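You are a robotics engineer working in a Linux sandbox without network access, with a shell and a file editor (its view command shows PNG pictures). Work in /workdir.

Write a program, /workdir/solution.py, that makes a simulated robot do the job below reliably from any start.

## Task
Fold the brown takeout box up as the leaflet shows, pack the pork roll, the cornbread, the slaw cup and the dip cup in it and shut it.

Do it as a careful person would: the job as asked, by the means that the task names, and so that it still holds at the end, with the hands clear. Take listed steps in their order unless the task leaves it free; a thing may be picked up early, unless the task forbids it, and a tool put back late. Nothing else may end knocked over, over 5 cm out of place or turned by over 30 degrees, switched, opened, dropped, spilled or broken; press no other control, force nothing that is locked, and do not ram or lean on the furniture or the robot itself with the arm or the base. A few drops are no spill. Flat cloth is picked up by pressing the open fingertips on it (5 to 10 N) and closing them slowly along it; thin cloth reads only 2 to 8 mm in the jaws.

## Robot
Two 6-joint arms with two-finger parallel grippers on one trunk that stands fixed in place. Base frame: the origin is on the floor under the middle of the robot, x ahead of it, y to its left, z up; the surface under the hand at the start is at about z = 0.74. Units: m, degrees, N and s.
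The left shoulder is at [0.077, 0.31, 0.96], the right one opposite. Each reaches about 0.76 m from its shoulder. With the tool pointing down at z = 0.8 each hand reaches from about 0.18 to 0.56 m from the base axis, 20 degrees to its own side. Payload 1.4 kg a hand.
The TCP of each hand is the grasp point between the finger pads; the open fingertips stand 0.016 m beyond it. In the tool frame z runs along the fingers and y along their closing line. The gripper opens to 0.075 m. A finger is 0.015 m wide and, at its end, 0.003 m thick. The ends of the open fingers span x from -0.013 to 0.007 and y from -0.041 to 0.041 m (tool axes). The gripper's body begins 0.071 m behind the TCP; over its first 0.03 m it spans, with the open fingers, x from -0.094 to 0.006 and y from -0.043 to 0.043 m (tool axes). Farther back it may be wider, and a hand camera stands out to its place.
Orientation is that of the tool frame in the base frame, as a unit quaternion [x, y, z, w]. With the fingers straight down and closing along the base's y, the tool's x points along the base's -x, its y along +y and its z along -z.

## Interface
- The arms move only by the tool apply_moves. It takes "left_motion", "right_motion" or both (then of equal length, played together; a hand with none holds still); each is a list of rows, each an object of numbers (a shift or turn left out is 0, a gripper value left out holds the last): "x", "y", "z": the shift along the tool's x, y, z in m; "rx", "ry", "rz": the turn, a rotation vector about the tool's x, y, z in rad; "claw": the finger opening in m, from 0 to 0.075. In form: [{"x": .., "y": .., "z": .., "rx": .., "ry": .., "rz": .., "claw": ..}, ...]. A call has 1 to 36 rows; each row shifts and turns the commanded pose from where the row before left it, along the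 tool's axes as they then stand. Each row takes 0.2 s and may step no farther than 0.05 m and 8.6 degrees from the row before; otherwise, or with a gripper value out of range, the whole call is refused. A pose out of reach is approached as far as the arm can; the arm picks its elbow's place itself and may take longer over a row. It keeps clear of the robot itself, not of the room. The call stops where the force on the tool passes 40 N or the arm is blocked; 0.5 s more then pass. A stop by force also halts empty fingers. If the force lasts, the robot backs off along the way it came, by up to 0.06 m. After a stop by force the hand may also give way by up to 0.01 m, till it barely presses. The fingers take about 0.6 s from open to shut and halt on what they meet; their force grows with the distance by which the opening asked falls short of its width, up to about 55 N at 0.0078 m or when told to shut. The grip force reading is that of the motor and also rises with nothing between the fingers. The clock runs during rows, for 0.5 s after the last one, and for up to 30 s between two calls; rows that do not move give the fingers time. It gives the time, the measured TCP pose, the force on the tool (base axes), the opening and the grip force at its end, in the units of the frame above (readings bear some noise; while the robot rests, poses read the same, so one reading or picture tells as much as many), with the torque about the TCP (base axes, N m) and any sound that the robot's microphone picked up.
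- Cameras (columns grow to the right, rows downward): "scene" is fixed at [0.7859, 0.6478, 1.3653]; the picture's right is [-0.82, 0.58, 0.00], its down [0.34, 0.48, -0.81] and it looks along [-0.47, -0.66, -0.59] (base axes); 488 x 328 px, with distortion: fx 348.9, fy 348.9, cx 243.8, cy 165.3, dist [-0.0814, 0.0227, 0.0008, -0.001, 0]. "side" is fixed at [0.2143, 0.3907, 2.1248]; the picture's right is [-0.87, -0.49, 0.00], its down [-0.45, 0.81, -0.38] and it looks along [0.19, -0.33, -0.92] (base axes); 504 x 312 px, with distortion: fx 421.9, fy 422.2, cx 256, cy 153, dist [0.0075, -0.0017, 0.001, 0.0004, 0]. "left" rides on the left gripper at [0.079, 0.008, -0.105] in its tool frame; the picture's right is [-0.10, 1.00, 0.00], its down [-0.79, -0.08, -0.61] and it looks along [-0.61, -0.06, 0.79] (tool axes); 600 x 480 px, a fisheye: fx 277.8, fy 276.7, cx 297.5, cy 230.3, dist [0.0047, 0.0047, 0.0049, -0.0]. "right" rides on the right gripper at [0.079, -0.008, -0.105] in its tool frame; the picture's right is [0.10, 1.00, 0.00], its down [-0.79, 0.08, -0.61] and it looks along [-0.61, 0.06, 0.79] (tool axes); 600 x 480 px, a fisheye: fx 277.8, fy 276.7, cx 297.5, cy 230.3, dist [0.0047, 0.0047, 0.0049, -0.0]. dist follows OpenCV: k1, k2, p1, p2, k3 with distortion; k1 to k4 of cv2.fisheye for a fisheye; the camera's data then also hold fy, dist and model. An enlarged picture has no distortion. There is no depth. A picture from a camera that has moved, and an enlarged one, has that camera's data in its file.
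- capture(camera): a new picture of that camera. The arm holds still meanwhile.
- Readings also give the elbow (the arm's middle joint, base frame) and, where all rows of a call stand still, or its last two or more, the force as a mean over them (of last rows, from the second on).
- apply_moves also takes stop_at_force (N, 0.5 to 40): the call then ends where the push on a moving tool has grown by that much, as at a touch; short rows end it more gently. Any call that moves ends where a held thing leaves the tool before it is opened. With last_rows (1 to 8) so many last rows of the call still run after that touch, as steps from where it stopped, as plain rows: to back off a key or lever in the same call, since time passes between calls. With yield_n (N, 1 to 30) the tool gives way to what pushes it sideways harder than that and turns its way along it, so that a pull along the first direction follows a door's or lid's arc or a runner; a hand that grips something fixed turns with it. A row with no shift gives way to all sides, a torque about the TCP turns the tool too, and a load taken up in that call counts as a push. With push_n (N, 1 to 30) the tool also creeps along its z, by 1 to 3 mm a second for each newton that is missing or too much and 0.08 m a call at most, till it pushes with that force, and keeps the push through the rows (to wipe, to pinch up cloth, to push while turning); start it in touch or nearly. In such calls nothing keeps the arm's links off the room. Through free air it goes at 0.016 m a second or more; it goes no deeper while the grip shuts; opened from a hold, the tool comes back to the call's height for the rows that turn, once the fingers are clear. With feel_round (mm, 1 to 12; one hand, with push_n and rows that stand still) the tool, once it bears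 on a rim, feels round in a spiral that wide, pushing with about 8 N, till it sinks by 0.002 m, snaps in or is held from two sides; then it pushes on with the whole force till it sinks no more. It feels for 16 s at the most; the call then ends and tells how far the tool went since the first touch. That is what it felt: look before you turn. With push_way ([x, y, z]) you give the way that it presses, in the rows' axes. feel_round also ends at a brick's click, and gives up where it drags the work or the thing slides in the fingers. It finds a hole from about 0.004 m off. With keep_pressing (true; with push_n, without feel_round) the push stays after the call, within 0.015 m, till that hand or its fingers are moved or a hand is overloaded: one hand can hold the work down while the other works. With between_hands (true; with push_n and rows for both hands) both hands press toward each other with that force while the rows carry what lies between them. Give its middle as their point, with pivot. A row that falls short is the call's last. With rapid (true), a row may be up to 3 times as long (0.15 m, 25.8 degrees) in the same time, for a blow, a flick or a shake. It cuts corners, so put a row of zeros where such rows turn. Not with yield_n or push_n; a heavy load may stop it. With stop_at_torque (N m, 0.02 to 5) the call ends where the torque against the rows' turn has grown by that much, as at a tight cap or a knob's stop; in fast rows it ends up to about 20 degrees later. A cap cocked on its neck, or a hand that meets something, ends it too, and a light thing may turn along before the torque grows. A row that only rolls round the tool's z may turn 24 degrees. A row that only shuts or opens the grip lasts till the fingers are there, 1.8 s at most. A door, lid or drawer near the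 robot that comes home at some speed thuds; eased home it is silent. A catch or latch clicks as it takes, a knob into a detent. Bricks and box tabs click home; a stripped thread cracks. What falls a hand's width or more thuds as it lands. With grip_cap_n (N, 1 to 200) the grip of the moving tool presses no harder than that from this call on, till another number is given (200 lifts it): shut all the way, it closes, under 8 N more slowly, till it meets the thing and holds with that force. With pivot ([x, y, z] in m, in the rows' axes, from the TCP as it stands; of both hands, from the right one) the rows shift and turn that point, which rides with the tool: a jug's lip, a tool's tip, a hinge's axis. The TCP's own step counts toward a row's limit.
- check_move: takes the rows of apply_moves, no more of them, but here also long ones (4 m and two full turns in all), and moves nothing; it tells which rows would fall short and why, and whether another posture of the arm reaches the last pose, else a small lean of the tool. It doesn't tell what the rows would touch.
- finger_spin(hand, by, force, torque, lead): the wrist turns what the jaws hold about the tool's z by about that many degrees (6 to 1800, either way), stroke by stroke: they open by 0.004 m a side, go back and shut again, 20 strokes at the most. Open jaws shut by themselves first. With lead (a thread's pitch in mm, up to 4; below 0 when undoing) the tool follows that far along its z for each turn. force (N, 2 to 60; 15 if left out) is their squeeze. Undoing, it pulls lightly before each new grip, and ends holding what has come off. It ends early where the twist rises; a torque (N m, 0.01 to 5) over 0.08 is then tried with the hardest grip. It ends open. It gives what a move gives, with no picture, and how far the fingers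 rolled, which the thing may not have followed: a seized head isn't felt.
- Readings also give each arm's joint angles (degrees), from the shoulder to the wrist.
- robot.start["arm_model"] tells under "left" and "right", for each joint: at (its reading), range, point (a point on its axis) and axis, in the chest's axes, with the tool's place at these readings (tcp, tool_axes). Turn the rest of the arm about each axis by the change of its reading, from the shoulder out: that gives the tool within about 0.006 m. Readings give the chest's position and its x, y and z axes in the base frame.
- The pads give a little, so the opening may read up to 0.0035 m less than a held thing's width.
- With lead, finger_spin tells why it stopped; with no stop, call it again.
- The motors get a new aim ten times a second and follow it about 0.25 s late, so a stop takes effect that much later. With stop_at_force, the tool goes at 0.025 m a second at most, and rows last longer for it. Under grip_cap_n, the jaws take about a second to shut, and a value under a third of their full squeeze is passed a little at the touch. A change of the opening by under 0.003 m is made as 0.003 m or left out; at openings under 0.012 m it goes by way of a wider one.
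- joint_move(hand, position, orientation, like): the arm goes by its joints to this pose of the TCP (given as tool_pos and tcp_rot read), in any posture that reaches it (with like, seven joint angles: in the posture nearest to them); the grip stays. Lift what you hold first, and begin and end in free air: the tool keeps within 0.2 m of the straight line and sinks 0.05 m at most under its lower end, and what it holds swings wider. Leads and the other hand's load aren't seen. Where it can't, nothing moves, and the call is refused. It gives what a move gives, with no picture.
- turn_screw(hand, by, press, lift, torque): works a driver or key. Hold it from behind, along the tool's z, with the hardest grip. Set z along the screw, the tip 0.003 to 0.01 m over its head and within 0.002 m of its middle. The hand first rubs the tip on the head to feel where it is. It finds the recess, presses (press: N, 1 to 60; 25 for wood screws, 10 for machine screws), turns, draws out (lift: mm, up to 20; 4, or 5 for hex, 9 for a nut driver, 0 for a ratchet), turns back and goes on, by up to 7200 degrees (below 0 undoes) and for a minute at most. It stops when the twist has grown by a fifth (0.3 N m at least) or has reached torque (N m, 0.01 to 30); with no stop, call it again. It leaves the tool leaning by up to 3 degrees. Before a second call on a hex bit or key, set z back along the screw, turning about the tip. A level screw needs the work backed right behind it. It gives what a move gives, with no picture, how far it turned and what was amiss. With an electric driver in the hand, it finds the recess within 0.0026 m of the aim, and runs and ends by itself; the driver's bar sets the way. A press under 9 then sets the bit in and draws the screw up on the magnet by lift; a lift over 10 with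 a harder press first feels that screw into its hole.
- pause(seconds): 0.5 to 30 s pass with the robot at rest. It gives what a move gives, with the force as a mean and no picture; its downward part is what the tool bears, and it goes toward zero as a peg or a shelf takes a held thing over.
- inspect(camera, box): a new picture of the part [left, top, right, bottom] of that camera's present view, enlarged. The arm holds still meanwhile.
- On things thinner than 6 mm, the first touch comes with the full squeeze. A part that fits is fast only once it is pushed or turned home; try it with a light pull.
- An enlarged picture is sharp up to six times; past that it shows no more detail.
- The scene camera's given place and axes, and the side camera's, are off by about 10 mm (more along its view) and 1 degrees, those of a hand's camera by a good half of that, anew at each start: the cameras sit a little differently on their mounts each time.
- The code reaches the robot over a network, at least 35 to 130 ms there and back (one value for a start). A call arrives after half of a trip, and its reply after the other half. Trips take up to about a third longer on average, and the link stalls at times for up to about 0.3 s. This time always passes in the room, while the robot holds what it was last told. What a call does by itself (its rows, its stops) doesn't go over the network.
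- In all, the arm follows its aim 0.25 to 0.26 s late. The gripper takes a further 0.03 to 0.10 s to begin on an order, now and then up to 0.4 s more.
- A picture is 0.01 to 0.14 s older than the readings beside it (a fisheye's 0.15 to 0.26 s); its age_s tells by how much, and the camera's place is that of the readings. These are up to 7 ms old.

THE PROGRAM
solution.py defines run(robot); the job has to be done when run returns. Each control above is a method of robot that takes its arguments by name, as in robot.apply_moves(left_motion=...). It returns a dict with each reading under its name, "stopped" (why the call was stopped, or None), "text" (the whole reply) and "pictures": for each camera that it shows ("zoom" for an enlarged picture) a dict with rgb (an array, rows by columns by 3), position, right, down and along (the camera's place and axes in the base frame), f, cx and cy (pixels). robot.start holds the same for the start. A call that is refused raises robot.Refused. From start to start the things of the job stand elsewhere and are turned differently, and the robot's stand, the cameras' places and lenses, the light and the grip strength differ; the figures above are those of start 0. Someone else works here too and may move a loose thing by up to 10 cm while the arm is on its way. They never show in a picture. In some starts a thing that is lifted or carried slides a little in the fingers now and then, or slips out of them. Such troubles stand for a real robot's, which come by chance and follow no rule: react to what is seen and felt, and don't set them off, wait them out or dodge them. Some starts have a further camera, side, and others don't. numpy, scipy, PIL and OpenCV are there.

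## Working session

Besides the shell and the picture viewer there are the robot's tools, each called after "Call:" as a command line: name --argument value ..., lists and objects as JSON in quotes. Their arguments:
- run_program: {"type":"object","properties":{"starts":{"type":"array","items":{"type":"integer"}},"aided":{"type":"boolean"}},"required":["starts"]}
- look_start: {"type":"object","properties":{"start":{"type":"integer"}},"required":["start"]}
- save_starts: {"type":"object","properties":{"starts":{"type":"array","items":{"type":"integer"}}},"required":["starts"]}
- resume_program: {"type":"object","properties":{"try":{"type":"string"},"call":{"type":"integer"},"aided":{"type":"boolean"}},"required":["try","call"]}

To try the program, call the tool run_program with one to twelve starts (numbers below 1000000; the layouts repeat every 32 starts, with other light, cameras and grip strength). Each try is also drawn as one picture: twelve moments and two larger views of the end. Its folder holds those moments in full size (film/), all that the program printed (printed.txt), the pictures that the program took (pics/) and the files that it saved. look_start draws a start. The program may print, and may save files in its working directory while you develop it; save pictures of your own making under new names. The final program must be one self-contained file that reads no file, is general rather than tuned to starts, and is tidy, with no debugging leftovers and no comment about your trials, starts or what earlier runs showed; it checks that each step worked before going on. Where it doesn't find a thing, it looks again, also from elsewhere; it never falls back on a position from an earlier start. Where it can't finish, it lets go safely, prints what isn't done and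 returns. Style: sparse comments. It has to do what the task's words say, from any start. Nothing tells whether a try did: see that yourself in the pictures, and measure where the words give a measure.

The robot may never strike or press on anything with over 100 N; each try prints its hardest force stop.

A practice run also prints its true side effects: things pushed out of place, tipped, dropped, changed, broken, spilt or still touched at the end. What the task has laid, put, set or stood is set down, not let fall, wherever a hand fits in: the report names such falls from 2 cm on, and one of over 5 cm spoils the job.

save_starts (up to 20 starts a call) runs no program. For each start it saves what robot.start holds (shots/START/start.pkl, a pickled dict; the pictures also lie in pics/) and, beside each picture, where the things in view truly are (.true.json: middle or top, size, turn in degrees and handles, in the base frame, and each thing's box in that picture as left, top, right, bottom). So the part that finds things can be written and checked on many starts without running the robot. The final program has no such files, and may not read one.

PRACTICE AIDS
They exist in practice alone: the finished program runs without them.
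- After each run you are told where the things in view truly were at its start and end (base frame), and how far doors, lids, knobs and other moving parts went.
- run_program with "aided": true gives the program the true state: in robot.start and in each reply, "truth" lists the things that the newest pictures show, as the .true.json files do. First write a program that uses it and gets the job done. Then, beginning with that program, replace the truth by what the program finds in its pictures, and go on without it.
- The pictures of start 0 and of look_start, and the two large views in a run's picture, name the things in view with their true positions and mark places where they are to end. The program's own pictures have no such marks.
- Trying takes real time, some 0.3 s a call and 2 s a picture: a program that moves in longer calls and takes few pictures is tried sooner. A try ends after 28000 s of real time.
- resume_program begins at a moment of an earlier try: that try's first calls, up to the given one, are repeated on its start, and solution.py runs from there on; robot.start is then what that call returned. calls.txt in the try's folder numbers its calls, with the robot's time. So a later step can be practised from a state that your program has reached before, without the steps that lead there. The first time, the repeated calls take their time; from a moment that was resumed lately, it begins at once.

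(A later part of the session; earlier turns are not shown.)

```bash
cd /workdir; cat src/c_see.py src/d_arm.py
```

```text
def project(lens, Q):
    x, y, z, d = Q[..., 0], Q[..., 1], Q[..., 2], lens.get('dist')
    if lens.get('model') == 'fisheye':
        r = np.hypot(x, y)
        angle = np.arctan2(r, z)
        a2 = angle * angle
        scale = angle * (1 + a2 * (d[0] + a2 * (d[1] + a2 * (d[2] + a2 * d[3])))) / np.maximum(r, 1e-9)
        u, v = x * scale, y * scale
    else:
        z = np.maximum(z, 1e-4)
        u, v = x / z, y / z
        if d is not None:
            r2 = np.minimum(u * u + v * v, 2)
            k = 1 + r2 * (d[0] + r2 * (d[1] + r2 * d[4]))
            u, v = u * k + 2 * d[2] * u * v + d[3] * (r2 + 2 * u * u), v * k + d[2] * (r2 + 2 * v * v) + 2 * d[3] * u * v
    return np.stack([lens['cx'] + lens['f'] * u, lens['cy'] + lens.get('fy', lens['f']) * v], -1)


def sights(lens, uv):
    """Near enough, the lines of sight of these pixels in the camera's axes."""
    xy = (uv - [lens['cx'], lens['cy']]) / lens['f']
    r = norm(xy)[..., None] + 1e-9
    if lens.get('model') == 'fisheye':
        angle = r / (1 + lens['dist'][0] * r * r)
        return np.concatenate([xy * np.sin(angle) / r, np.cos(angle)], -1)
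    return unit(np.concatenate([xy, 1 + lens.get('dist', [0])[0] * r * r], -1))


def told_pose(picture):
    U, _, V = np.linalg.svd(np.array([picture['right'], picture['down'], picture['along']], float).T)
    return np.array(picture['position'], float), U @ V


def sample(image, uv):
    flat = np.float32(uv).reshape(-1, 2)
    rows = np.resize(flat, (len(flat) // 1024 + 1, 1024, 2))
    values = cv2.remap(image, rows, None, cv2.INTER_LINEAR, borderValue=(np.nan,) * 4)
    return values.reshape(-1, *image.shape[2:])[:len(flat)].reshape(uv.shape[:-1] + image.shape[2:])


def ramp(x, low, high):
    return np.clip((x - low) / (high - low), 0, 1)


def pierce(eye, rays, slab):
    """How far along each ray the slab is met; infinite where it isn't."""
    middle, R, half = slab
    start, way = (eye - middle) @ R, rays @ R + 1e-9
    near, far = (-start / way - np.abs(half / way)).max(-1), (-start / way + np.abs(half / way)).min(-1)
    return np.where((far > near) & (near > 0), near, np.inf)


def balance(picture):
    """Gains that make grey things grey."""
    rgb = cv2.blur(np.float32(picture['rgb']), (5, 5))[::5, ::5].reshape(-1, 3)
    cast = np.log(rgb[(rgb.min(1) > 25) & (rgb.max(1) < 240)])
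    cast -= cast.mean(1, keepdims=True)
    usual = np.median(cast, 0)
    for _ in range(3):
        usual = np.median(cast[norm(cast - usual) < 0.1], 0)
    return np.float32(np.exp(-usual))


class Shot:
    """A picture with its camera's place, how unsure that is, and what the robot hides in it."""

    def __init__(self, picture, pose, doubt, gains, balls, slabs):
        self.lens, (self.eye, self.R), self.doubt = picture, pose, np.repeat(doubt, 3)
        self.rgb = cv2.GaussianBlur(np.float32(picture['rgb']), (0, 0), 0.8) * gains
        height, width = self.rgb.shape[:2]
        grid = np.stack(np.meshgrid(np.arange(2, width + 3, 6), np.arange(2, height + 3, 6)), -1)
        self.rays = np.float32(sights(picture, grid) @ self.R.T)
        offsets = np.float32(balls[0] - self.eye)
        spread = (balls[1] + 0.001 + 0.012 * norm(offsets)) / norm(offsets)
        hidden = (self.rays @ unit(offsets).T > np.sqrt(np.maximum(1 - spread ** 2, 0)) + (spread > 0.7)).any(-1)
        if picture.get('model') == 'fisheye':
            hidden |= norm(grid - [picture['cx'], picture['cy']]) > 1.05 * picture['f']
        self.veil, self.maps = np.zeros((height, width), np.float32), {}
        self.hide(slabs, hidden)

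    def hide(self, slabs, hidden=False):
        for slab in slabs:
            hidden = hidden | np.isfinite(pierce(self.eye, self.rays, slab))
        hidden = np.kron(hidden, np.ones((6, 6), bool))
        self.veil[hidden[:self.veil.shape[0], :self.veil.shape[1]]] = np.nan
        self.maps = {}

    def uv(self, P):
        return project(self.lens, (P - self.eye.astype(P.dtype)) @ self.R.astype(P.dtype))

    def read(self, tint, P):
        """The value of one of the TINTS, or the greatest of several, at these points; not a number where they aren't seen."""
        if isinstance(tint, tuple):
            return np.max([self.read(one, P) for one in tint], 0)
        if tint not in self.maps:
            self.maps[tint] = np.float32(TINTS[tint](*cv2.split(self.rgb)) + self.veil)
        return sample(self.maps[tint], self.uv(P))


def card(r, g, b):
    return ramp((r - b) / (r + g + b + 30), 0.05, 0.12)


TINTS = {
    'card': card,
    'warmth': lambda r, g, b: (r - b) / 40,
    'paper': lambda r, g, b: ramp(b / np.percentile(g[::8, ::8], 25).clip(45, 95), 1.15, 1.7) * (1 - card(r, g, b)),
    'light': lambda r, g, b: np.log(r + g + b + 30),
    'red': lambda r, g, b: ramp((r - 2 * g + b) / (r + g + b + 30), 0.06, 0.14),
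    'yellow': lambda r, g, b: ramp((g - b) / (r + g + b + 30), 0.1, 0.135) * (r > g),
    'green': lambda r, g, b: np.maximum(ramp(np.minimum(g - b, 3 * (g - r)) / (r + g + b + 30), 0.02, 0.07), 0.6 * ramp(np.minimum(g, g + b - r + 40), 225, 240)),
}
SHARP = {'card': 'warmth'}


def locate(thing, shots, spread, gaps, count=2000, screens=()):
    """Moves the thing to where its marks fit the pictures best, within the spread; tells how well they fit and how many are seen."""
    poses = thing.pose + RANDOM.uniform(-1, 1, (count, 3)) * spread
    poses[0], spread = thing.pose, vec(*spread) * 2.5 / count ** (1 / 3)
    for gap in gaps:
        score, seen = 0, 1e-9
        turns, places = np.float32(rz(-poses[:, 2])), np.float32(poses * [1, 1, 0] + UP * thing.floor)[:, None]
        for shot in shots:
            for tint, P, weight in thing.marks(shot.eye, gap):
                for slab in screens:
                    P = P[pierce(shot.eye, P - shot.eye, slab) > 1]
                values = shot.read(tint, np.float32(thing.b(P)) @ turns + places)
                score, seen = score + weight * np.nansum(2 * values - 1, 1), seen + abs(weight) * np.isfinite(values).sum(1)
        best = np.argsort(-score)[:30]
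        thing.set(*poses[best[0]])
        poses = poses[best[(RANDOM.uniform(size=400) ** 2 * 30).astype(int)]] + RANDOM.normal(size=(400, 3)) * spread
        poses[0], spread = thing.pose, spread / 2
    return score[best[0]] / seen[best[0]], seen[best[0]]


def find_edges(shot, tint, P, N, reach):
    """How far out from each point the tint falls off, and the size of a pixel there."""
    pixel = 0.001 / norm(shot.uv(P + N * 0.001) - shot.uv(P)).clip(0.05)
    half = int(np.clip(reach / np.median(pixel) / 0.7, 3, 22))
    step = np.maximum(reach / half, 0.5 * pixel)
    marks = np.arange(-half - 2, half + 3)
    profile = shot.read(SHARP.get(tint, tint), P[:, None] + N[:, None] * (step[:, None] * marks)[..., None])
    fall = np.nan_to_num(profile[:, :-4] + profile[:, 1:-3] - profile[:, 3:-1] - profile[:, 4:]) / 2
    k, rows = np.argmax(fall * (1 - 0.3 * np.abs(marks[2:-2]) / half), 1), np.arange(len(P))
    a, b, c = (fall[rows, np.clip(k + i, 0, 2 * half)] for i in (-1, 0, 1))
    offset = (k - half + np.clip(0.5 * (a - c) / np.minimum(a - 2 * b + c, -1e-6), -0.5, 0.5)) * step
    beyond = shot.read(tint, P + N * (offset + 3 * step)[:, None])
    return np.where((b > 0.2) & (k > 0) & (k < 2 * half) & (beyond < 0.6), offset, np.nan), pixel


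def refine(thing, shots, reaches, free=(0.03, 0.03, 8), hinges=None):
    """Fits the thing's pose, the named hinges and the cameras' places to the outlines; tells how many points agree in each picture."""
    hinges = hinges or {}
    own = 3 + len(hinges)
    sigma = np.concatenate([free, list(hinges.values())] + [shot.doubt for shot in shots]) + 1e-7
    done = np.zeros(len(sigma))
    for reach in reaches:
        rows, offsets, pixels, counts = [], [], [], []
        for k, shot in enumerate(shots):
            P, N, owner = thing.contour(shot.eye)
            offset, pixel = find_edges(shot, thing.tint, P, N, reach + 0.5 * shot.doubt[0])
            P, N, owner, pixel, offset = (a[np.isfinite(offset)] for a in (P, N, owner, pixel, offset))
            J = np.zeros((len(P), len(sigma)))
            J[:, :2], J[:, 2] = N[:, :2], np.radians(np.cross(P - thing.c, N)[:, 2])
            for i, name in enumerate(hinges):
                O, M = thing.hinge(name)
                J[:, 3 + i] = -np.radians(np.cross(P - O, N) @ M[:, 1]) * CARRIES[owner, NAMES.index(name)]
            J[:, own + 6 * k:own + 6 * k + 6] = -np.c_[N, np.cross(P - shot.eye, N)]
            rows.append(J * sigma)
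            offsets.append(offset)
            pixels.append(pixel)
            counts.append(np.full(len(P), k))
        J, offset, pixel = (np.concatenate(a) for a in (rows, offsets, pixels))
        noise, error = np.hypot(0.6 * pixel, 0.0005), offset
        for share in (1, 0.5, 0.25, 0.15, 0.15):
            scale = np.maximum(reach * share, noise)
            weight = 1 / (1 + (error / scale / 1.5) ** 2) ** 2 / scale ** 2
            x = np.linalg.solve(J.T @ (J * weight[:, None]) + np.eye(len(sigma)), J.T @ (weight * offset) - done)
            error = offset - J @ x
        done, x = done + x, x * sigma
        thing.set(*(thing.pose + x[:3]))
        for name, turn in zip(hinges, x[3:]):
            thing.angles[name] += turn
        for shot, change in zip(shots, x[own:].reshape(-1, 6)):
            shot.eye, shot.R = shot.eye + change[:3], expm(change[3:]) @ shot.R
    return np.bincount(np.concatenate(counts)[np.abs(error) < 2 * noise], minlength=len(shots))


def outline_share(box, shots):
    """How well card lies just inside the box's outline and none just outside, and how much of the outline is seen."""
    steps = []
    for shot in shots:
        P, N, _ = box.contour(shot.eye)
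        steps.append(shot.read('card', P - N * 0.003) - shot.read('card', P + N * 0.003))
    steps = np.concatenate(steps)
    return np.nansum(steps) / (np.isfinite(steps).sum() + 1), np.isfinite(steps).sum()


def evidence(box, name, picked, shots):
    """How well the picked edges, which that hinge carries, show in the pictures."""
    total, (O, M) = 0.0, box.hinge(name)
    for shot in shots:
        P, N, hidden, backed = box.edges(shot.eye, picked)
        inside, outside = (shot.read('card', P + N * gap) for gap in (-0.002, 0.002))
        light = shot.read('light', P[:, None] + N[:, None] * np.arange(-0.002, 0.0021, 0.001)[:, None])
        step = ramp(np.abs(light[:, 2:] - light[:, :-2]).max(1), 0.04, 0.2)
        value = np.where(backed, 0.7 * step + inside - 1.3, inside - outside - 0.5)
        total += np.nansum(value * ~hidden * ramp(norm(np.cross(P - O, M[:, 1])), 0.005, 0.035))
    return total


def scan(box, name, shots, expected, low, high, unknown):
    """The angle of the hinge that shows best, leaning a little toward the expected one."""
    picked = CARRIES[OWNER, NAMES.index(name)] & ~CARRIES[OWNER][:, [NAMES.index(n) for n in unknown]].any(1)
    angles = np.arange(low, high + 1, 1.0 if name in ('back', 'lid') else 2.0)
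    scores = np.array([evidence(box.bent({name: angle}), name, picked, shots) for angle in angles])
    scan.last = angles, scores  #D
    return angles[np.argmax(scores + 1.5 * np.exp(-((angles - expected) / 10) ** 2))]


def find_fingertip(shot, guess, up):
    """The pixel of a dark finger's apex, if it stands before card."""
    k, r, up = 4, 26, unit(up)
    side = vec(-up[1], up[0])
    a, b = np.meshgrid(*[np.arange(-r * k, r * k + 1) / k] * 2)
    uv = guess + a[..., None] * side - b[..., None] * up
    red, brown = sample(np.float32(shot.lens['rgb'][..., 0]), uv), sample(card(*cv2.split(shot.rgb)), uv)
    low, high = np.percentile(red, (2, 60))
    count, labels, stats, _ = cv2.connectedComponentsWithStats(np.uint8(red < (low + high) / 2))
    if not high > low + 50 or count < 2:
        return None
    largest = 1 + np.argmax(stats[1:, 4])
    finger, top = labels == largest, stats[largest, 1]
    x = np.nonzero(finger[top:top + 3 * k])[1].mean()
    if not (5 * k < top < (2 * r - 10) * k and 7 * k < x < (2 * r - 7) * k and finger[-1].any() and finger[top + 8 * k].sum() < 19 * k):
        return None
    window = np.s_[top - 4 * k:top + 8 * k, int(x) - 7 * k:int(x) + 7 * k]
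    around = cv2.dilate(np.uint8(finger), np.ones((4 * k + 1, 4 * k + 1)))[window] == 0
    return guess + (x / k - r) * side - (top / k - r) * up if brown[window][around].min() > 0.5 else None


def find_blank(shots):
    """The flat blank, with the cameras' places fitted to it; None if it isn't seen."""
    rough = Box(0.45, 0, 0)
    locate(rough, shots, (0.3, 0.5, 180), (0.04, 0.035, 0.025), 9000)
    tries = []
    for box in (rough, Box(*rough.w(0, 0.15, 0)[:2], rough.yaw + 180)):
        copies = [copy.copy(shot) for shot in shots]
        locate(box, copies, (0.06, 0.06, 10), (0.025, 0.02, 0.015), 600)
        tries.append((refine(box, copies, (0.04, 0.025, 0.015, 0.008, 0.004, 0.002)).sum(), box, copies))
    (worse, *_), (count, box, copies) = sorted(tries, key=lambda t: t[0])
    shots[:] = copies
    print('   blank', count, worse)  #D
    return box if count > 100 and count > 1.2 * worse else None


def find_leaflet(shots):
    for _ in range(3):
        leaflet = Leaflet(0.6, 0, 0)
        fit, seen = locate(leaflet, shots, (0.4, 0.7, 180), (0.04, 0.03, 0.02, 0.012, 0.008), 15000)
        if fit > 0.45 and seen > 40:
            return leaflet
    return None


def find_food(name, shots, near, spread, screens, floor=TABLE):
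    """The food, if it is seen within the spread round that place."""
    kind = Food(name, 0, 0, 0)
    steps = np.arange(-spread, spread, 0.004)
    P = np.float32(np.stack(np.meshgrid(near[0] + steps, near[1] + steps, floor + kind.size[2] - 0.003), -1)[:, :, 0])
    values = np.float32([shot.read(kind.tint, P) for shot in shots])
    tint = np.nansum(values, 0) / np.float32(np.isfinite(values).sum(0) + 0.5)
    spots = cv2.GaussianBlur(tint, (0, 0), 1.7 if kind.long else 3) - cv2.GaussianBlur(tint, (0, 0), 8)
    peaks = np.nonzero((spots >= cv2.dilate(spots, np.ones((11, 11)))) & (spots > max(0.08, 0.5 * spots.max())))
    turn, best = 0 if kind.round else kind.turns()[1] / 2, (0.45, None)
    for place in P[peaks][np.argsort(-spots[peaks])[:4]]:
        food = Food(name, *place[:2], 0, floor)
        locate(food, shots, (0.012, 0.012, turn), (0.008,), 500, screens)
        fit, seen = locate(food, shots, (0.006, 0.006, turn / 3), (0.007, 0.005), 300, screens)
        food.fit = fit, seen  #D
        if fit > best[0] and seen > 25:
            best = fit, food
    if best[1]:
        locate(best[1], shots, (0.003, 0.003, turn / 10), (0.003, 0.002, 0.0015), 300, screens)
    return best[1]


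def find_table(shots, box):
    """The table's edges are the straight steps from dark to light round the blank."""
    def steps(azimuths, reach):
        out, along = hor(azimuths)[:, None, None], hor(azimuths + 90)[:, None, None]
        P = np.float32(box.c + out * reach[..., None, None] + along * np.arange(-0.6, 0.61, 0.04)[:, None])
        total = 0
        for shot, dark in zip(shots, darks):
            below = np.float32(((shot.eye - P) * out).sum(-1) > 0)[..., None] * np.float32(UP * 0.02)
            light = shot.read('light', P - below)
            total = total + np.nansum(np.clip((light[:, 2:] - light[:, :-2]) / 0.3, -1, 1) * (light[:, :-2] < dark + 0.6), -1)
        return total.max(1), np.take_along_axis(reach + 0 * azimuths[:, None], total.argmax(1)[:, None] + 1, 1)[:, 0]

    P, N, _ = box.contour(box.c + 100 * UP)
    darks = [np.nanmedian(np.r_[shot.read('light', P + N * 0.015), 5.4]) for shot in shots]
    strength, reach = (a.reshape(4, -1) for a in steps(np.arange(0, 360, 2.0), np.arange(0.06, 0.8, 0.012)[None]))
    k = np.argmax(strength.sum(0))
    sides = np.nonzero(strength[:, k] > 8)[0]
    turns = np.arange(-2, 2.1, 0.25)
    fine = [steps(2 * k + 90 * side + turns, reach[side, k] + np.arange(-0.03, 0.031, 0.003)[None]) for side in sides]
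    if not fine:
        return None
    i = np.argmax(sum(f[0] for f in fine))
    outs = hor(2 * k + 90 * sides + turns[i])
    print('   table', strength[:, k].round(), azimuth(outs).round(1), [f[1][i].round(3) for f in fine])  #D
    return Table(outs, outs @ box.c + [f[1][i] for f in fine])


# Joint offsets, the shoulder's shift and turn, the camera's shift and turn, the fingertip's shift, and the joints' sag.
CAL_SIGMA = np.r_[1, 1.5, 2, 4, 3, 3, [0.012] * 3, [0.008] * 3, 0.008, 0.008, 0.012, [0.02] * 3, 0.002, 0.001, 0.002, 1.5, 1.5, 3, 3]
FRICTION = vec(0.28, 0.62, 0.46, 0.35, 0.35, 0.43)
SHORTFALL = re.compile(r'(left|right) hand out of reach.*?\(row (\d+):.*?short by ([\d.]+) m')


class Failed(Exception):
    pass


class Arm:
    """Poses are the fingertip's place and the tool's axes: raw as read, cmd as commanded, goal as truly wanted."""

    def __init__(self, robot, name):
        self.robot, self.name, self.other = robot, name, None
        self.cal, self.bias, self.going = np.zeros(len(CAL_SIGMA)), np.zeros(6), np.zeros(6)
        self.shift = self.burden = ZERO
        self.read(robot.start)
        self.cmd = self.goal = self.raw
        self.claw, self.adrift, self.watched = self.width, False, None
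        p, R = told_pose(robot.start['pictures'][name])
        self.mount = self.raw[1].T @ (p - self.raw[0]), self.raw[1].T @ R

    def read(self, reply):
        if self.name + '_tool_pos' in reply:
            R = Rot.from_quat(reply[self.name + '_tcp_rot']).as_matrix()
            self.raw = np.array(reply[self.name + '_tool_pos']) + R @ TIP, R
            self.width, self.squeeze = reply[self.name + '_gripper_width'], reply[self.name + '_finger_force']
            self.reply = reply

    def offsets(self, q, cal):
        """How far the joints truly stand from their readings."""
        pts, R = links(self.name, q)
        mass, out = pts[4] - R @ vec(0.04, 0, 0.13), hor(q[..., 0])
        levers = [((mass - p) * way).sum(-1) for p, way in zip(pts, (out, out, out, np.cross(UP, out)))]
        return cal[:6] + np.stack([0 * levers[0], *levers, 0 * levers[0]], -1) * np.r_[0, cal[21:25], 0] / 0.3

    def mounted(self, points, cal):
        s = shoulder(self.name)
        return (points - s) @ expm(cal[9:12]).T + s + cal[6:9] + self.shift

    def pose(self, q, cal=None):
        cal = self.cal if cal is None else cal
        p, R = fk(self.name, q + self.offsets(q, cal))
        return self.mounted(p + R @ cal[18:21], cal), expm(cal[9:12]) @ R

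    def body(self, q, width=0.0, shape=body):
        centres, radii = shape(self.name, q + self.offsets(q, self.cal), width)
        return np.float32(self.mounted(centres, self.cal)), radii

    def solve(self, tip, R):
        """Joint readings that put the fingertip there, and the degrees left to the nearest limit."""
        cal, B, s = self.cal, expm(self.cal[9:12]), shoulder(self.name)
        q, reach = ik(self.name, (tip - cal[6:9] - self.shift - s) @ B + s - B.T @ R @ cal[18:21], B.T @ R)
        q = q - self.offsets(q - cal[:6], cal)
        return q, np.minimum(slack(q), reach * 600)

    def joints(self, tip, R):
        return self.solve(tip, R)[0]

    def lens(self, cal):
        p, R = self.mount
        return p + R @ cal[12:15] - cal[18:21], R @ expm(cal[15:18])

    def camera(self, q, cal=None):
        cal = self.cal if cal is None else cal
        (p, R), (eye, axes) = self.pose(q, cal), self.lens(cal)
        return p + R @ eye, R @ axes

    def tip_pixel(self, picture, y, cal, back=0.0):
        eye, axes = self.lens(cal)
        return project(picture, (vec(0.0055, y, -back) - eye) @ axes)

    @property
    def q(self):
        return ik(self.name, *self.raw)[0]

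    @property
    def pos(self):
        return self.pose(self.q)[0]

    def target(self, tip, R, force=ZERO, torque=ZERO, going=0):
        """What to command so that the soft joints get there and push with this force."""
        q = self.joints(tip, R)
        twist = jacobian(self.name, q).T @ np.r_[force + self.burden, torque]
        return fk(self.name, q + self.bias + going * FRICTION + np.degrees(twist / GAINS))

    def bearable(self, tip, R, force):
        """The share of this force under which the tool still counts as following."""
        return min(1.0, 0.085 / max(norm(self.target(tip, R, force)[0] - self.target(tip, R)[0]), 1e-6))

    def targets(self, way):
        q, found = self.joints(*self.goal), []
        for point in way:
            q, before = self.joints(point.tip, point.R), q
            self.going = np.clip(self.going + wrap(q - before) / 0.25, -1, 1)
            found.append(self.target(*point[:4], self.going))
        self.goal = way[-1][:2]
        return [self.cmd] + found

    def path(self, way, **options):
        return play({self: way}, **options)

    def go(self, tip, R=None, **options):
        return self.path([Point(tip, self.goal[1] if R is None else R)], **options)

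    def grip(self, claw, cap):
        return self.path([Point(*self.goal, claw=claw, rows=2)], grip_cap_n=cap)

    def settle(self, times=2):
        for _ in range(times):
            p, R = self.pose(self.q)
            if norm(self.goal[0] - p) < 0.0015 and norm(logm(self.goal[1] @ R.T)) < 0.015:
                break
            error = wrap(self.joints(*self.goal) - self.q)
            back = (error * self.going < 0) & (np.abs(error) > 0.1)
            self.bias = np.clip(self.bias + 0.9 * error * ~back, -2, 2)
            self.going = np.where(back, np.sign(error), self.going)
            self.go(*self.goal)

    def take_stock(self):
        self.goal = self.pose(self.q)

    def resync(self):
        """In free air, makes the commanded pose known again after a call that ended early."""
        p, R = self.cmd = self.raw
        try:
            self.read(self.robot.joint_move(hand=self.name, position=list(p - R @ TIP), orientation=list(Rot.from_matrix(R).as_quat()),
                                            like=list(self.reply[self.name + '_joint angles'])))
            self.adrift = False
        except self.robot.Refused:
            pass
        self.take_stock()


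Point = namedtuple('Point', 'tip R force torque claw rows', defaults=(ZERO, ZERO, None, 1))


def blend(a, b, share):
    return a[0] + (b[0] - a[0]) * share, a[1] @ expm(logm(a[1].T @ b[1]) * share)


def row(a, b):
    return np.r_[a[1].T @ (b[0] - a[0] - (b[1] - a[1]) @ TIP), logm(a[1].T @ b[1])]


def play(ways, step=0.03, turn=7.5, **options):
    """Takes one or both hands through their points, at the same moments; tells why it ended early, if it did."""
    arms = list(ways)
    targets = {arm: arm.targets(ways[arm]) for arm in arms}
    poses, claws = {arm: [arm.cmd] for arm in arms}, {arm: [] for arm in arms}
    for k in range(len(ways[arms[0]])):
        legs = [row(*targets[arm][k:k + 2]) for arm in arms]
        count = int(max(max(norm(leg[:3]) / step + 1, np.degrees(norm(leg[3:])) / turn + 1, ways[arm][k].rows) for leg, arm in zip(legs, arms)))
        for arm in arms:
            claw = ways[arm][k].claw
            arm.claw = arm.claw if claw is None else float(claw)
            poses[arm] += [blend(*targets[arm][k:k + 2], (i + 1) / count) for i in range(count)]
            claws[arm] += [{} if claw is None else {'claw': arm.claw}] + [{}] * (count - 1)
    for first in range(0, len(claws[arms[0]]), 36):
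        rows = range(first, min(first + 36, len(claws[arms[0]])))
        motions = {arm.name + '_motion': [dict(zip(('x', 'y', 'z', 'rx', 'ry', 'rz'), row(*poses[arm][i:i + 2]).tolist()), **claws[arm][i]) for i in rows]
                   for arm in arms}
        reply = arms[0].robot.apply_moves(**motions, **options)
        short = {name: (first + int(number), float(by)) for name, number, by in SHORTFALL.findall(reply['text'])}
        last = min([number for number, _ in short.values()] + [rows.stop])
        for arm in arms[0], arms[0].other:
            arm.read(reply)
        for arm in arms:
            a, b = poses[arm][last - 1:last + 1]
            arm.cmd, arm.watched = arm.raw if reply['stopped'] else b, None
            if arm.name in short and not reply['stopped']:
                arm.cmd = blend(a, b, max(0, 1 - short[arm.name][1] / (norm(b[0] - a[0]) + 1e-6)))
            arm.adrift |= bool(reply['stopped']) or arm.name in short
        if reply['stopped'] or short:
            return reply['stopped'] or 'out of reach'
    return None


def calibrate(arms, box, views, tips, pictures):
    """Fits each arm's errors, and the blank's pose, to the cameras' places over the blank and to the fingertips' pixels."""
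    start, count = box.pose, len(CAL_SIGMA)

    def residuals(x):
        box.set(*(start + x[:3] * [0.02, 0.02, 3]))
        out = [x]
        for i, arm in enumerate(arms):
            cal, tip = x[3 + i * count:3 + (i + 1) * count] * CAL_SIGMA, -arm.mount[0] @ arm.mount[1]
            q, eyes, axes = (np.array(part) for part in zip(*views[arm]))
            p, R = arm.camera(q, cal)
            out += [(p + R @ tip - box.w(eyes + axes @ tip)).ravel() / 0.0008, logm(R @ np.swapaxes(box.R @ axes, 1, 2)).ravel() / 0.004]
            out += [(arm.tip_pixel(pictures[arm.name], y, cal) - uv) / 0.3 for y, *uv in tips[arm]]
        return np.concatenate(out)

    x = least_squares(residuals, np.zeros(3 + count * len(arms)), max_nfev=6).x
    x = least_squares(residuals, x, loss='soft_l1', f_scale=2, max_nfev=10).x
    for i, arm in enumerate(arms):
        arm.cal = x[3 + i * count:3 + (i + 1) * count] * CAL_SIGMA
    return np.median(np.abs(residuals(x)[len(x):]))
```

```bash
cd /workdir; cat src/e_plan.py
```

```text
class Failed(Exception):
    pass


def postures(name, tip, tilts=(0, 10, 20, 30, 40, 50), step=20):
    """Tool axes all round, as seen from the shoulder."""
    az = azimuth(tip - shoulder(name))
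    grid = np.array([(a, t, r) for t in tilts for a in np.arange(-180, 180, 360 / max(1, round(t * 0.6))) for r in range(-180, 180, step)], float)
    return rz(az + grid[:, 0]) @ ry(-grid[:, 1]) @ rz(grid[:, 2] - grid[:, 0]) @ np.diag([-1.0, 1, -1])


def room(arm, q, box, things, touched=(), width=0.0):
    """Least distance from the arm to the table, the trunk, the things and the card that it isn't to touch."""
    C, r = arm.body(q, width)
    fingers, rest = (C[..., :FINGERS, :], r[:FINGERS]), (C[..., FINGERS:, :], r[FINGERS:])
    return np.min([slab_gap(*fingers, box.slabs(touched) + things), slab_gap(*rest, box.slabs() + things + TRUNK),
                   (C[..., 32:, 2] - r[32:]).min(-1) - TABLE - CARD], 0)


def guarded(arm, q, width=0.0):
    """Room to the trunk as the robot's own guard reckons it from the asked angles."""
    return slab_gap(*coarse(*body(arm.name, q, width)), TRUNK) - 0.006


def cloud(arm, q, asked, width=0.0):
    """All the room that the arm takes at these joint angles, as one set of balls."""
    parts = [coarse(*arm.body(np.reshape(q, (-1, 6)), width)), coarse(*body(arm.name, np.reshape(asked, (-1, 6)), width))]
    centres = np.concatenate([part[0] for part in parts])
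    return centres.reshape(-1, 3), np.tile(parts[0][1], len(centres))


def merit(lee, gap):
    return np.minimum(np.minimum(lee / 14, gap / 0.012), 1)


def rate(arm, moments, things):
    """Merit of each posture along moments of (tips, axes, force, box, panels that may be touched, opening)."""
    lee, angles = 99, []
    for tips, Rs, force, *_ in moments:
        q, left = arm.solve(tips, Rs)
        angles.append((q, loaded(arm.name, q, force)))
        lee = np.minimum(lee, np.minimum(left, slack(angles[-1][1]) + 3))
    gap = np.where(lee > 5, 1.0, -1.0)
    for (q, asked), (*_, box, touched, width) in zip(angles, moments):
        ok = gap > 0.002
        if ok.any():
            gap[ok] = np.min([gap[ok], room(arm, q[ok], box, things, touched, width), guarded(arm, asked[ok], width)], 0)
    return merit(lee, gap)


def route(arm, q0, q1, box, things, other, width):
    """Joint angles along a free way from q0 to q1."""
    def margin(q):
        return np.min([room(arm, q, box, things, (), width) / 0.025, guarded(arm, q, width) / 0.015, slack(q) / 5,
                       ball_gap(*coarse(*body(arm.name, q, width)), *other) / 0.04, (arm.pose(q)[0][..., 2] - TABLE) / 0.03], 0)

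    def along(corners, n):
        f = (np.arange(1, n + 1) / n)[:, None]
        legs = corners[..., :-1, None, :] * (1 - f) + corners[..., 1:, None, :] * f
        return legs.reshape(*corners.shape[:-2], -1, 6)

    def cost(corners):
        return np.abs(np.diff(corners, axis=-2) * [1.6, 1.6, 1.2, 1, 1, 1]).max(-1).sum(-1)

    need = min(1.0, 0.85 * margin(np.array([q0, q1])).min())
    rng = np.random.default_rng(0)
    best = -np.inf, None
    for spread in (0, 8, 16, 30):
        n = 120 if spread else 1
        shift = rng.normal(size=(n, 1, 6)) * [0.7, 0.7, 0.7, 1.5, 1.5, 2] + [0, -0.8, 0, 0.8, 0, 0]
        vias = q0 + (q1 - q0) * np.sort(rng.uniform(size=(n, 2, 1)), 1) + spread * (shift + 0.4 * rng.normal(size=(n, 2, 6)))
        ways = np.concatenate([np.tile(q0, (n, 1, 1)), vias, np.tile(q1, (n, 1, 1))], 1)
        ways = ways[np.argsort(cost(ways))]
        rough = margin(along(ways, 3)).min(-1)
        for i in np.argsort(-np.minimum(rough, need), kind='stable')[:8]:
            m = margin(along(ways[i], 14)).min()
            if m > best[0]:
                best = m, ways[i]
            if m >= need:
                return along(ways[i], 14)
    if best[0] < min(0.4, need - 0.2):
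        raise Failed(f'no free way for the {arm.name} arm')
    return along(best[1], 14)


def thin(arm, way):
    """Poses along the way, one row apart."""
    tips, Rs = fk(arm.name, way)
    turn = np.degrees(np.arccos(np.clip((np.einsum('nij,nij->n', Rs[1:], Rs[:-1]) - 1) / 2, -1, 1)))
    done = np.r_[0, np.cumsum(np.maximum(norm(np.diff(tips, axis=0)) / 0.04, turn / 7.5) + 1e-9)]
    marks = np.linspace(0, done[-1], int(done[-1]) + 2)[1:]
    return list(zip(*arm.pose(np.stack([np.interp(marks, done, j) for j in way.T], 1))))


def finger_edges():
    depth = np.arange(0, 60, 2.0)
    half = np.interp(depth, (0, 28, 68), (2, 6.5, 23.5))
    return np.array([(x, s * h, -d) for d, h in zip(depth, half) for x in (6, -7 - 0.93 * d) for s in (1, -1)]) / 1000


EDGES = finger_edges()


def standoff(slab, P, away, Rs, edges=EDGES):
    """How far from P the shut fingers must stand to just touch the slab."""
    middle, R, half = slab
    Q = np.moveaxis((P[..., None, :] - middle + edges @ np.swapaxes(Rs, -1, -2)) @ R, -1, 0)
    v = away @ R + 1e-9
    ends = [(-q / k - abs(h / k), -q / k + abs(h / k)) for q, k, h in zip(Q, v, half)]
    enter, leave = np.max([e[0] for e in ends], 0), np.min([e[1] for e in ends], 0)
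    return np.where(leave > enter, leave, -0.03).max(-1)


class Touch:
    """One moment of a push on a panel's outer face, with a thrust toward its hinge."""

    def __init__(self, box, name, radius, along, force, thrust=0.0, width=0.0, lead=0.0):
        self.box, self.name, self.radius, self.width, self.thrust, self.lead = box, name, radius, width, thrust, lead
        O, M = box.hinge(name)
        self.P = O + M @ vec(radius, along, 0)
        self.away = unit(vec(*-M[:2, 2], max(-M[2, 2], 0)))
        self.force = M @ vec(-thrust, 0, force)
        self.turn = expm(unit(np.cross(UP, self.away)) * np.radians(lead))

    def level(self, Rs):
        return self.P + UP * np.maximum(0, TABLE + 0.0015 + lowest(Rs) - self.P[2])[..., None]

    def tips(self, Rs):
        P = self.level(Rs)
        return P + self.away * standoff(self.box.slab(self.name), P, self.away, Rs)[..., None]

    def flaw(self, Rs, tips):
        """Loss of merit where the fingers bear too near the hinge or far above their tips."""
        further, P = self.box.bent({self.name: self.box.angles[self.name] + 12}), self.level(Rs)
        d = (tips - P) @ self.away
        if self.lead:
            return 15 * (d - standoff(self.box.slab(self.name), P, self.away, Rs, EDGES[:20])) + 6 * np.abs(d)
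        lever = (d - standoff(further.slab(self.name), P, self.away, Rs)) / np.radians(12)
        return 6 * np.abs(d) + (0 if self.thrust else np.maximum(0, 1 - lever / self.radius / 0.7))


class Sweep:
    """Shut fingers carry a panel through its touches."""

    def __init__(self, touches, touched=()):
        self.touches, self.touched = touches, touched or (touches[0].name,)

    def postures(self, hand, middle):
        return postures(hand, middle, (0, 10, 20, 30, 40))

    def options(self, arm, things, count=12):
        """The best unlike postures: merit, axes, the pose to come from and the balls that the arm sweeps."""
        first, middle = self.touches[0], self.touches[len(self.touches) // 2].P
        Rs = self.postures(arm.name, middle)
        Rs = Rs[arm.solve(middle, self.touches[len(self.touches) // 2].turn @ Rs)[1] > 3]
        if not len(Rs):
            return []
        axes = [t.turn @ Rs for t in self.touches]
        tips = [t.tips(R) for t, R in zip(self.touches, axes)]
        entry = tips[0] + first.away * 0.012 - axes[0][..., 2] * 0.045
        moments = [(entry, axes[0], ZERO, first.box, (), first.width), (tips[0] + first.away * 0.012, axes[0], ZERO, first.box, self.touched, first.width)]
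        moments += [(tip, R, t.force, t.box, self.touched, t.width) for tip, R, t in zip(tips, axes, self.touches)]
        flaws = [t.flaw(R, tip) for tip, R, t in zip(tips, axes, self.touches)]
        score = rate(arm, moments, things) - np.max(flaws[1:], 0) - 0.1 * (1 + axes[0][:, 2, 2])
        out = []
        for i in np.argsort(-score):
            if score[i] < 0.2 or len(out) == count:
                break
            if all(np.trace(Rs[i].T @ o[1]) < 2.8 for o in out):
                picks = [moments[k] for k in (0, 2, len(moments) // 2, -3, -1)]
                qs = [arm.joints(m[0][i], m[1][i]) for m in picks]
                out.append((score[i], Rs[i], entry[i], cloud(arm, qs[1::2], [loaded(arm.name, q, m[2]) for q, m in zip(qs, picks)])))
        return out


CHAIN = ('front', 'top', 'inner')


class Straddle(Touch):
    """A touch by the inner one of the open fingers, with the other outside the front wall."""

    def outward(self, Rs):
        return Rs[..., 1] * np.sign(Rs[..., 1] @ -self.box.R[:, 1])[..., None] * self.width / 2

    def tips(self, Rs):
        return super().tips(Rs) + self.outward(Rs)

    def flaw(self, Rs, tips):
        return 0 * tips[:, 0]


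class Saddle(Straddle):
    """The fingers astride the upright front wall, the inner tip that far inside it and below its top."""

    def __init__(self, box, along, inside, below, width, load):
        slope = np.degrees(np.arctan2(below + 0.005, inside - 0.005))
        super().__init__(box.bent({'front': 90, 'top': 80, 'inner': min(100, 10 + slope)}), 'inner', 0.03, along, 0, 0, width)
        O, M = self.box.hinge('front')
        self.P, self.force = O + M @ vec(span('front') - below, along, inside), -UP * load

    def tips(self, Rs):
        return self.P + UP * lowest(Rs)[..., None] + self.outward(Rs)


class Rollover(Sweep):
    """One finger carries the front wall up and the inner wall over; the other closes on the wall from outside."""

    def __init__(self, box, along):
        now = [box.angles[n] for n in CHAIN]
        overlap = span('top') * sind(sum(now))
        touches = []
        for front in (0, 8, 22, 38, 55, 72, 90):
            state = np.maximum((front, 27, 4), now) if front else now
            radius = span('inner') - overlap / sind(min(sum(state), 55))
            touches.append(Straddle(box.bent(dict(zip(CHAIN, state))), 'inner', radius, along, 1.5 * (front > 0), 0.8, 0, 35))
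        again = (((55, 22, 2), 32, 0, 0, 30), ((45, 22, 2), 20, 0, 0, 30), ((62, 24, 3), 20, 0, 1, 25), ((78, 26, 4), 21, 30, 2, 15), ((90, 35, 6), 23, 52, 3.5, 5))
        for state, radius, width, force, lead in again:
            touches.append(Straddle(box.bent(dict(zip(CHAIN, state))), 'inner', radius / 1000, along, force, 0, width / 1000, lead))
        sinking = ((27, -19, 52, 3), (32, -5, 46, 6), (32, 8, 38, 9), (30, 22, 35, 9), (29, 35, 34, 8))
        touches += [Saddle(box, along, inside / 1000, below / 1000, width / 1000, load) for inside, below, width, load in sinking]
        self.clamp = Saddle(box, along, 0.0085, 0.035, 0.01, 0)
        super().__init__(touches, CHAIN + ('near front ear', 'far front ear'))

    def postures(self, hand, middle):
        yaw, roll, pitch = (a.ravel() for a in np.meshgrid((-8, 0, 8, 172, 180, 188), (-8, 0, 8), np.arange(-40, 41, 8.0)))
        return self.touches[0].box.R @ rx(roll) @ ry(pitch) @ rz(yaw) @ frame(-UP, vec(1, 0, 0))


class Grip:
    """One moment at which the fingers hold a panel by its faces and turn with it."""

    def __init__(self, box, name, spot, start, swivel=0.6):
        O, M = box.hinge(name)
        turn = M @ start.hinge(name)[1].T
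        self.box, self.name, self.force, self.width = box, name, ZERO, 0.03 if box is start else 0.012
        self.P, self.away, self.turn = O + M @ spot, M[:, 0], expm(-swivel * (logm(turn) @ M[:, 2]) * M[:, 2]) @ turn

    def tips(self, Rs):
        return self.P + 0 * Rs[..., 0]

    def flaw(self, Rs, tips):
        return 0 * tips[:, 0]


class Haul(Sweep):
    def __init__(self, boxes, name, spot, touched=(), swivel=0.6):
        super().__init__([Grip(box, name, spot, boxes[0], swivel) for box in boxes], touched)

    def postures(self, hand, middle):
        pitch, flip = (a.ravel() for a in np.meshgrid(np.arange(-63, 64, 7.0), (1, -1)))
        first = self.touches[0]
        return first.box.hinge(first.name)[1] @ rz(pitch) @ frame(vec(-1, 0, 0), np.multiply.outer(flip, vec(0, 1, 0)))


def pin_options(arm, spots, boxes, things, load, pull):
    """Poses in which shut fingers can hold the card down: merit, tips, axes and balls."""
    Rs = [postures(arm.name, spot, step=30) for spot in spots]
    tips = np.concatenate([spot + UP * lowest(R)[:, None] for spot, R in zip(spots, Rs)])
    Rs = np.concatenate(Rs)
    force = pull - UP * load
    score = rate(arm, [(tips - Rs[..., 2] * 0.04, Rs, ZERO, boxes[0], (), 0)] + [(tips, Rs, force, b, (), 0) for b in boxes], things)
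    tips, Rs, score = tips[score > 0.3], Rs[score > 0.3], score[score > 0.3]
    q = arm.joints(tips, Rs)
    asked = loaded(arm.name, q, force)
    lag = norm(fk(arm.name, asked)[0] - fk(arm.name, q)[0])
    score = score - 2 * lag - 20 * np.maximum(0, lag - 0.08)
    keep = np.argsort(-score)[:900]
    centres, radii = coarse(*body(arm.name, np.stack([q, asked], 1)[keep]))
    return score[keep], tips[keep], Rs[keep], centres, radii


def crowding(apart):
    return np.minimum(0, apart / 0.045 - 1) * 1.2


def plan_pair(arms, sweeps, spots, things, load):
    """Plans, the best first, for one hand to sweep while the other holds the card down."""
    plans = []
    touches = sweeps[0].touches
    boxes = [touches[k].box for k in (0, len(touches) // 2, -1)]
    pull = capped(-max((t.force * [1, 1, 0] for t in touches), key=norm), 0.45 * load)
    best = -1
    for arm in arms:
        options = [(*o, sweep) for sweep in sweeps for o in sweep.options(arm, things)] if best < 0.7 else []
        options = sorted((o for o in options if o[0] > best), key=lambda o: -o[0])[:16]
        if not options:
            continue
        held, tips, Rs, centres, radii = pin_options(arm.other, spots, boxes, things, load, pull)
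        for score, R, entry, balls, sweep in options if len(held) else []:
            twist = np.max([np.abs(np.cross(t.P - tips, t.force)[:, 2]) for t in sweep.touches], 0)
            total = np.minimum(held, score) + 0.2 * (held + score - 2) - 0.6 * twist
            if total.max() < best - 0.1:
                continue
            bound = total + crowding(ball_gap(*bulk(centres[:, 1], radii), *bulk(*balls)))
            order, top = np.argsort(-bound), None
            for part in np.split(order[:240], range(20, min(240, len(order)), 20)):
                if top and bound[part[0]] < max(top[0] + 0.02, best - 0.1):
                    break
                apart = ball_gap(centres[part], radii, *balls).min(-1)
                both = total[part] + crowding(apart)
                k = np.argmax(both)
                if not top or both[k] > top[0]:
                    top = both[k], arm, sweep, R, entry, tips[part[k]], Rs[part[k]], apart[k], score, held[part[k]]
            plans.append(top)
            best = max(best, top[0])
    return sorted(plans, key=lambda p: -p[0])


WIDE = 0.075


class Bite:
    """One finger stands inside the crease while the other takes the panel from outside and rolls it up about the first."""

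    def __init__(self, box, name, along, pitch, flip, top, behind=0.046):
        O, self.M = box.bent({name: 0}).hinge(name)
        self.box, self.name, self.top, self.length = box, name, top, span(name)
        self.behind = min(behind, WIDE - 0.007 - self.length * cosd(box.angles[name]))
        self.foot = O + self.M @ vec(-self.behind, 0, CARD / 2) + np.multiply.outer(along, self.M[:, 1])
        self.stance = rx(pitch) @ frame(-UP, np.multiply.outer(flip, vec(0, 1, 0)))
        self.corner = np.where(pitch * flip < 0, 0.005, -0.006) * np.minimum(1, np.abs(pitch) / 5)

    def point(self, roll, width, lift=0.0, down=0.0, inward=0.0, share=0.0, twist=0.0):
        R = self.M @ ry(-roll) @ self.stance
        across = self.M @ ry(-roll) @ vec(width / 2 + 0.001, 0, 0)
        corner = R[..., 0] * self.corner[..., None]
        force = self.M @ vec(-inward, 0, -down)
        torque = np.cross(corner + across * (2 * share - 1), force) - self.M[:, 1] * twist
        return self.foot + UP * lift + across - corner, R, force, torque

    def slip(self, arm, roll):
        """How far the inner finger stands from its place."""
        return (arm.pos - self.point(roll, arm.width)[0]) * [1, 1, 0]

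    def width(self, roll, angle):
        return self.behind * cosd(roll) + self.length * max(0, cosd(angle - roll)) + CARD / 2

    def carried(self, roll, start, angle):
        """The panel's angle at this roll if its edge stays where the finger took it."""
        height = self.length * sind(angle - start) + self.behind * (sind(roll) - sind(start))
        return roll + np.degrees(np.arcsin(min(height / self.length, 0.75)))

    def shown(self, roll, width):
        return roll + np.degrees(np.arccos(np.clip((width - self.behind * cosd(roll)) / self.length, 0, 1)))

    def moments(self):
        box, name, angle = self.box, self.name, self.box.angles[self.name]
        poses = [(-2, WIDE, 0.02 + self.length * sind(angle), 0), (-2, WIDE, 0, 12), (0, self.width(0, 90), 0, 12),
                 (self.top / 2, 0.06, 0, 12), (self.top, WIDE, 0, 10), (self.top, self.width(self.top, 130), 0, 12)]
        return [(*self.point(*pose)[:3], box, [name] + [n for n in PANELS if PANELS[n][0] == name], pose[1]) for pose in poses]


def plan_bite(arms, box, name, things, alongs, behind=0.046):
    along, pitch, flip = (a.ravel() for a in np.meshgrid(alongs, np.arange(-40, 41, 8.0), (1, -1)))
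    best = -np.inf, None, None
    for arm in arms:
        for top in (40, 34, 28):
            score = rate(arm, Bite(box, name, along, pitch, flip, top, behind).moments(), things) - np.abs(pitch) / 150 - np.abs(along - np.mean(alongs)) + top / 50 - 0.8
            i = np.argmax(score)
            if score[i] > best[0]:
                best = score[i], arm, Bite(box, name, along[i], pitch[i], flip[i], top, behind), vec(along[i] * 1000, pitch[i], flip[i], top)
    return best


def between(box, goal, share):
    return Box(*(box.c + (goal.c - box.c) * share)[:2], box.yaw + wrap(goal.yaw - box.yaw) * share, box.angles)


def plan_drag(arms, box, goal, spots, things, load):
    """The hand, spot and axes (both in the box's frame) with which the open fingers can drag the card to the goal."""
    yaw, pitch = (a.ravel() for a in np.meshgrid(np.arange(0, 360, 15.0), np.arange(-40, 41, 10.0)))
    stances = rz(yaw) @ ry(pitch) @ frame(-UP, vec(1, 0, 0))
    best = -np.inf, None, None, None
    for arm in arms:
        for spot in spots:
            force = unit(goal.w(spot) - box.w(spot)) * load * 0.55 - UP * load
            moments = []
            for share, lift, f in ((0, 0.05, ZERO), (0, 0, force), (0.5, 0, force), (1, 0, force), (1, 0.05, ZERO)):
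                b = between(box, goal, share)
                moments.append((b.w(spot) + UP * (lift + lowest(b.R @ stances))[:, None], b.R @ stances, f, b, (), WIDE))
            score = rate(arm, moments, things) - np.abs(pitch) / 200 - norm(spot[:2] - vec(0, 0.05))
            i = np.argmax(score)
            if score[i] > best[0]:
                best = score[i], arm, spot, stances[i]
    return best


def wall_sweep(box, name, along, press=16):
    start, length = box.angles[name], span(name)
    angles = np.linspace(start, 136, max(4, int((136 - start) / 14)))
    touches = [Touch(box.bent({name: a}), name, length - np.interp(a, (15, 25, 45, 100, 125), (0.05, 0.032, 0.019, 0.015, 0.01)), along,
                     np.interp(a - start, (0, 15, 100), (0.5, 1.2, 2.5)), np.interp(a, (30, 65), (3, 0))) for a in angles]
    return Sweep(touches + [Touch(box.bent({name: 146}), name, length - 0.01, along, press)])


def tuck_sweep(box, name, along, top):
    start, length = box.angles[name], span(name)
    angles = np.r_[np.arange(start, 55, 12), np.linspace(max(65, start), top, int((top - 35) / 17))]
    return Sweep([Touch(box.bent({name: a}), name, length - np.interp(a, (15, 25, 45, 100), (0.042, 0.03, 0.017, 0.013)), along,
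                        np.interp(a - start, (0, 15, 100), (0.5, 1.2, 3.5)), np.interp(a, (30, 65), (4.5, 0))) for a in angles])


def lid_touch(box, back, lid, along):
    total = back + lid
    radius = span('lid') - 0.025 / sind(np.clip(total, 20, 65)) - np.interp(lid, (20, 66), (0, 0.035))
    return Touch(box.bent({'back': back, 'lid': lid}), 'lid', radius, along, 1, np.interp(total, (100, 130), (0, -0.5)), lead=np.interp(total, (60, 110), (25, 0.1)))


def lid_sweep(box, along):
    now = box.angles['back'], box.angles['lid']
    states = [now] + [(a, max(now[1], a / 10)) for a in np.arange(now[0] + 12, 84, 13)] + [(89, 10), (90, 25), (90, 40), (90, 55), (90, 67)]
    return Sweep([lid_touch(box, *state, along) for state in states], ('lid', 'flap'))


class Cage:
    """One of the open fingers on the lid, that far behind its front edge, and the other before the flap."""

    def __init__(self, box, along, behind, slant, width, push=0.0, press=0.0):
        O, M = box.bent({'flap': 0}).hinge('flap')
        self.box, self.name, self.width, self.thrust = box, 'flap', width, 0
        self.P = O + M @ vec(sind(slant) * width / 2 - behind, along, cosd(slant) * width / 2 - CARD / 2)
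        self.away, self.force, self.inward = -M[:, 2], M @ vec(-push, 0, press), -M[:, 0]
        self.turn = M @ ry(slant - 90)

    def tips(self, Rs):
        return self.P - self.turn[:, 2] * jut(Rs, self.turn[:, 2])[..., None]

    def flaw(self, Rs, tips):
        return 0 * tips[:, 0]


class Tuck(Sweep):
    def __init__(self, box, along):
        rest, width = box.angles['flap'], 0.054

        def cage(back, lid, flap, spare, push, press=0.0):
            slant = np.degrees(np.arccos((0.029 * sind(flap) + CARD / 2) / width))
            behind = width * sind(slant) - 0.029 * cosd(flap) - CARD / 2 - spare
            return Cage(box.bent({'back': back, 'lid': lid + 90 - back, 'flap': flap}), along, behind, slant, width, push, press)

        touches = [cage(90, 67, rest, 0.005, 0), cage(86, 67, rest, 0.001, 0, 0.3)]
        touches += [cage(86, 67, rest + (108 - rest) * f, 0, 4 * f) for f in (0.35, 0.7, 1)] + [cage(86, lid, 108, 0, 4, 0.5) for lid in (72, 78)]
        touches += [Cage(box.bent({'back': 88, 'lid': lid + 2, 'flap': 93}), along, 0.045, lid + 5, WIDE, 0, press) for lid, press in ((79, 1), (84, 3), (91, 7))]
        super().__init__(touches, ('flap', 'lid') + CHAIN)

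    def postures(self, hand, middle):
        pitch, flip = (a.ravel() for a in np.meshgrid(np.arange(-40, 41, 8.0), (1, -1)))
        return rx(pitch) @ frame(UP, np.multiply.outer(flip, vec(0, 1, 0)))


class Stop(Touch):
    """Shut fingers pressed on the table against the foot of the back wall."""

    def __init__(self, box, along, force):
        super().__init__(box.bent({'back': 86, 'lid': 71}), 'back', 0.003, along, 0)
        self.force = force

    def flaw(self, Rs, tips):
        return 6 * np.abs((tips - self.P) @ self.away)


def ear_sweep(box, name, lead, top=150):
    side = np.sign(box.hinge(name)[1][2, 1])
    angles = np.linspace(box.angles[name], top, 8)
    return Sweep([Touch(box.bent({name: a}), name, 0.044, -side * 0.012, np.interp(a - angles[0], (0, 30, 150), (0, 0.5, 0.8)), lead=lead) for a in angles])


def grid(box, xs, ys):
    return [box.w(x, y, CARD) for x in xs for y in ys]


def wall_job(box, name):
    return [wall_sweep(box, name, a) for a in (-0.03, 0, 0.03)], grid(box, (-0.04, 0.04), (-0.17, -0.13, -0.06, 0, 0.13, 0.2)), 10


def ear_job(box, name):
    return [ear_sweep(box, name, lead) for lead in (12, 1)], grid(box, (-0.05, 0.05), (-0.18, -0.12, -0.05, 0.05, 0.12, 0.2)), 8


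def front_job(box, name):
    return [Rollover(box, a) for a in (-0.02, 0, 0.02)], grid(box, (-0.05, 0, 0.05), (0, 0.03, 0.06)), 10


def wing_job(box, name):
    return [tuck_sweep(box, name, a, 165) for a in (-0.02, 0, 0.02)], grid(box, (-0.04, 0, 0.04), (0.17, 0.2, 0.23, 0.27)), 12


def flap_job(box, name):
    return [tuck_sweep(box, name, a, 108) for a in (-0.02, 0, 0.02)], grid(box, (-0.04, 0, 0.04), (0.17, 0.2, 0.23)), 12


def lid_job(box, name):
    boxes = [box] + [box.bent({'back': a, 'lid': a / 10}) for a in (10, 20, 32, 45, 58)]
    hauls = [Haul(boxes, wing, vec(0.028, side * a, 0), (wing,), 0.8) for wing, side in (('near wing', 1), ('far wing', -1)) for a in (-0.03, -0.01)]
    return hauls, grid(box, (-0.05, 0, 0.05), (-0.03, 0, 0.03)), 10
```

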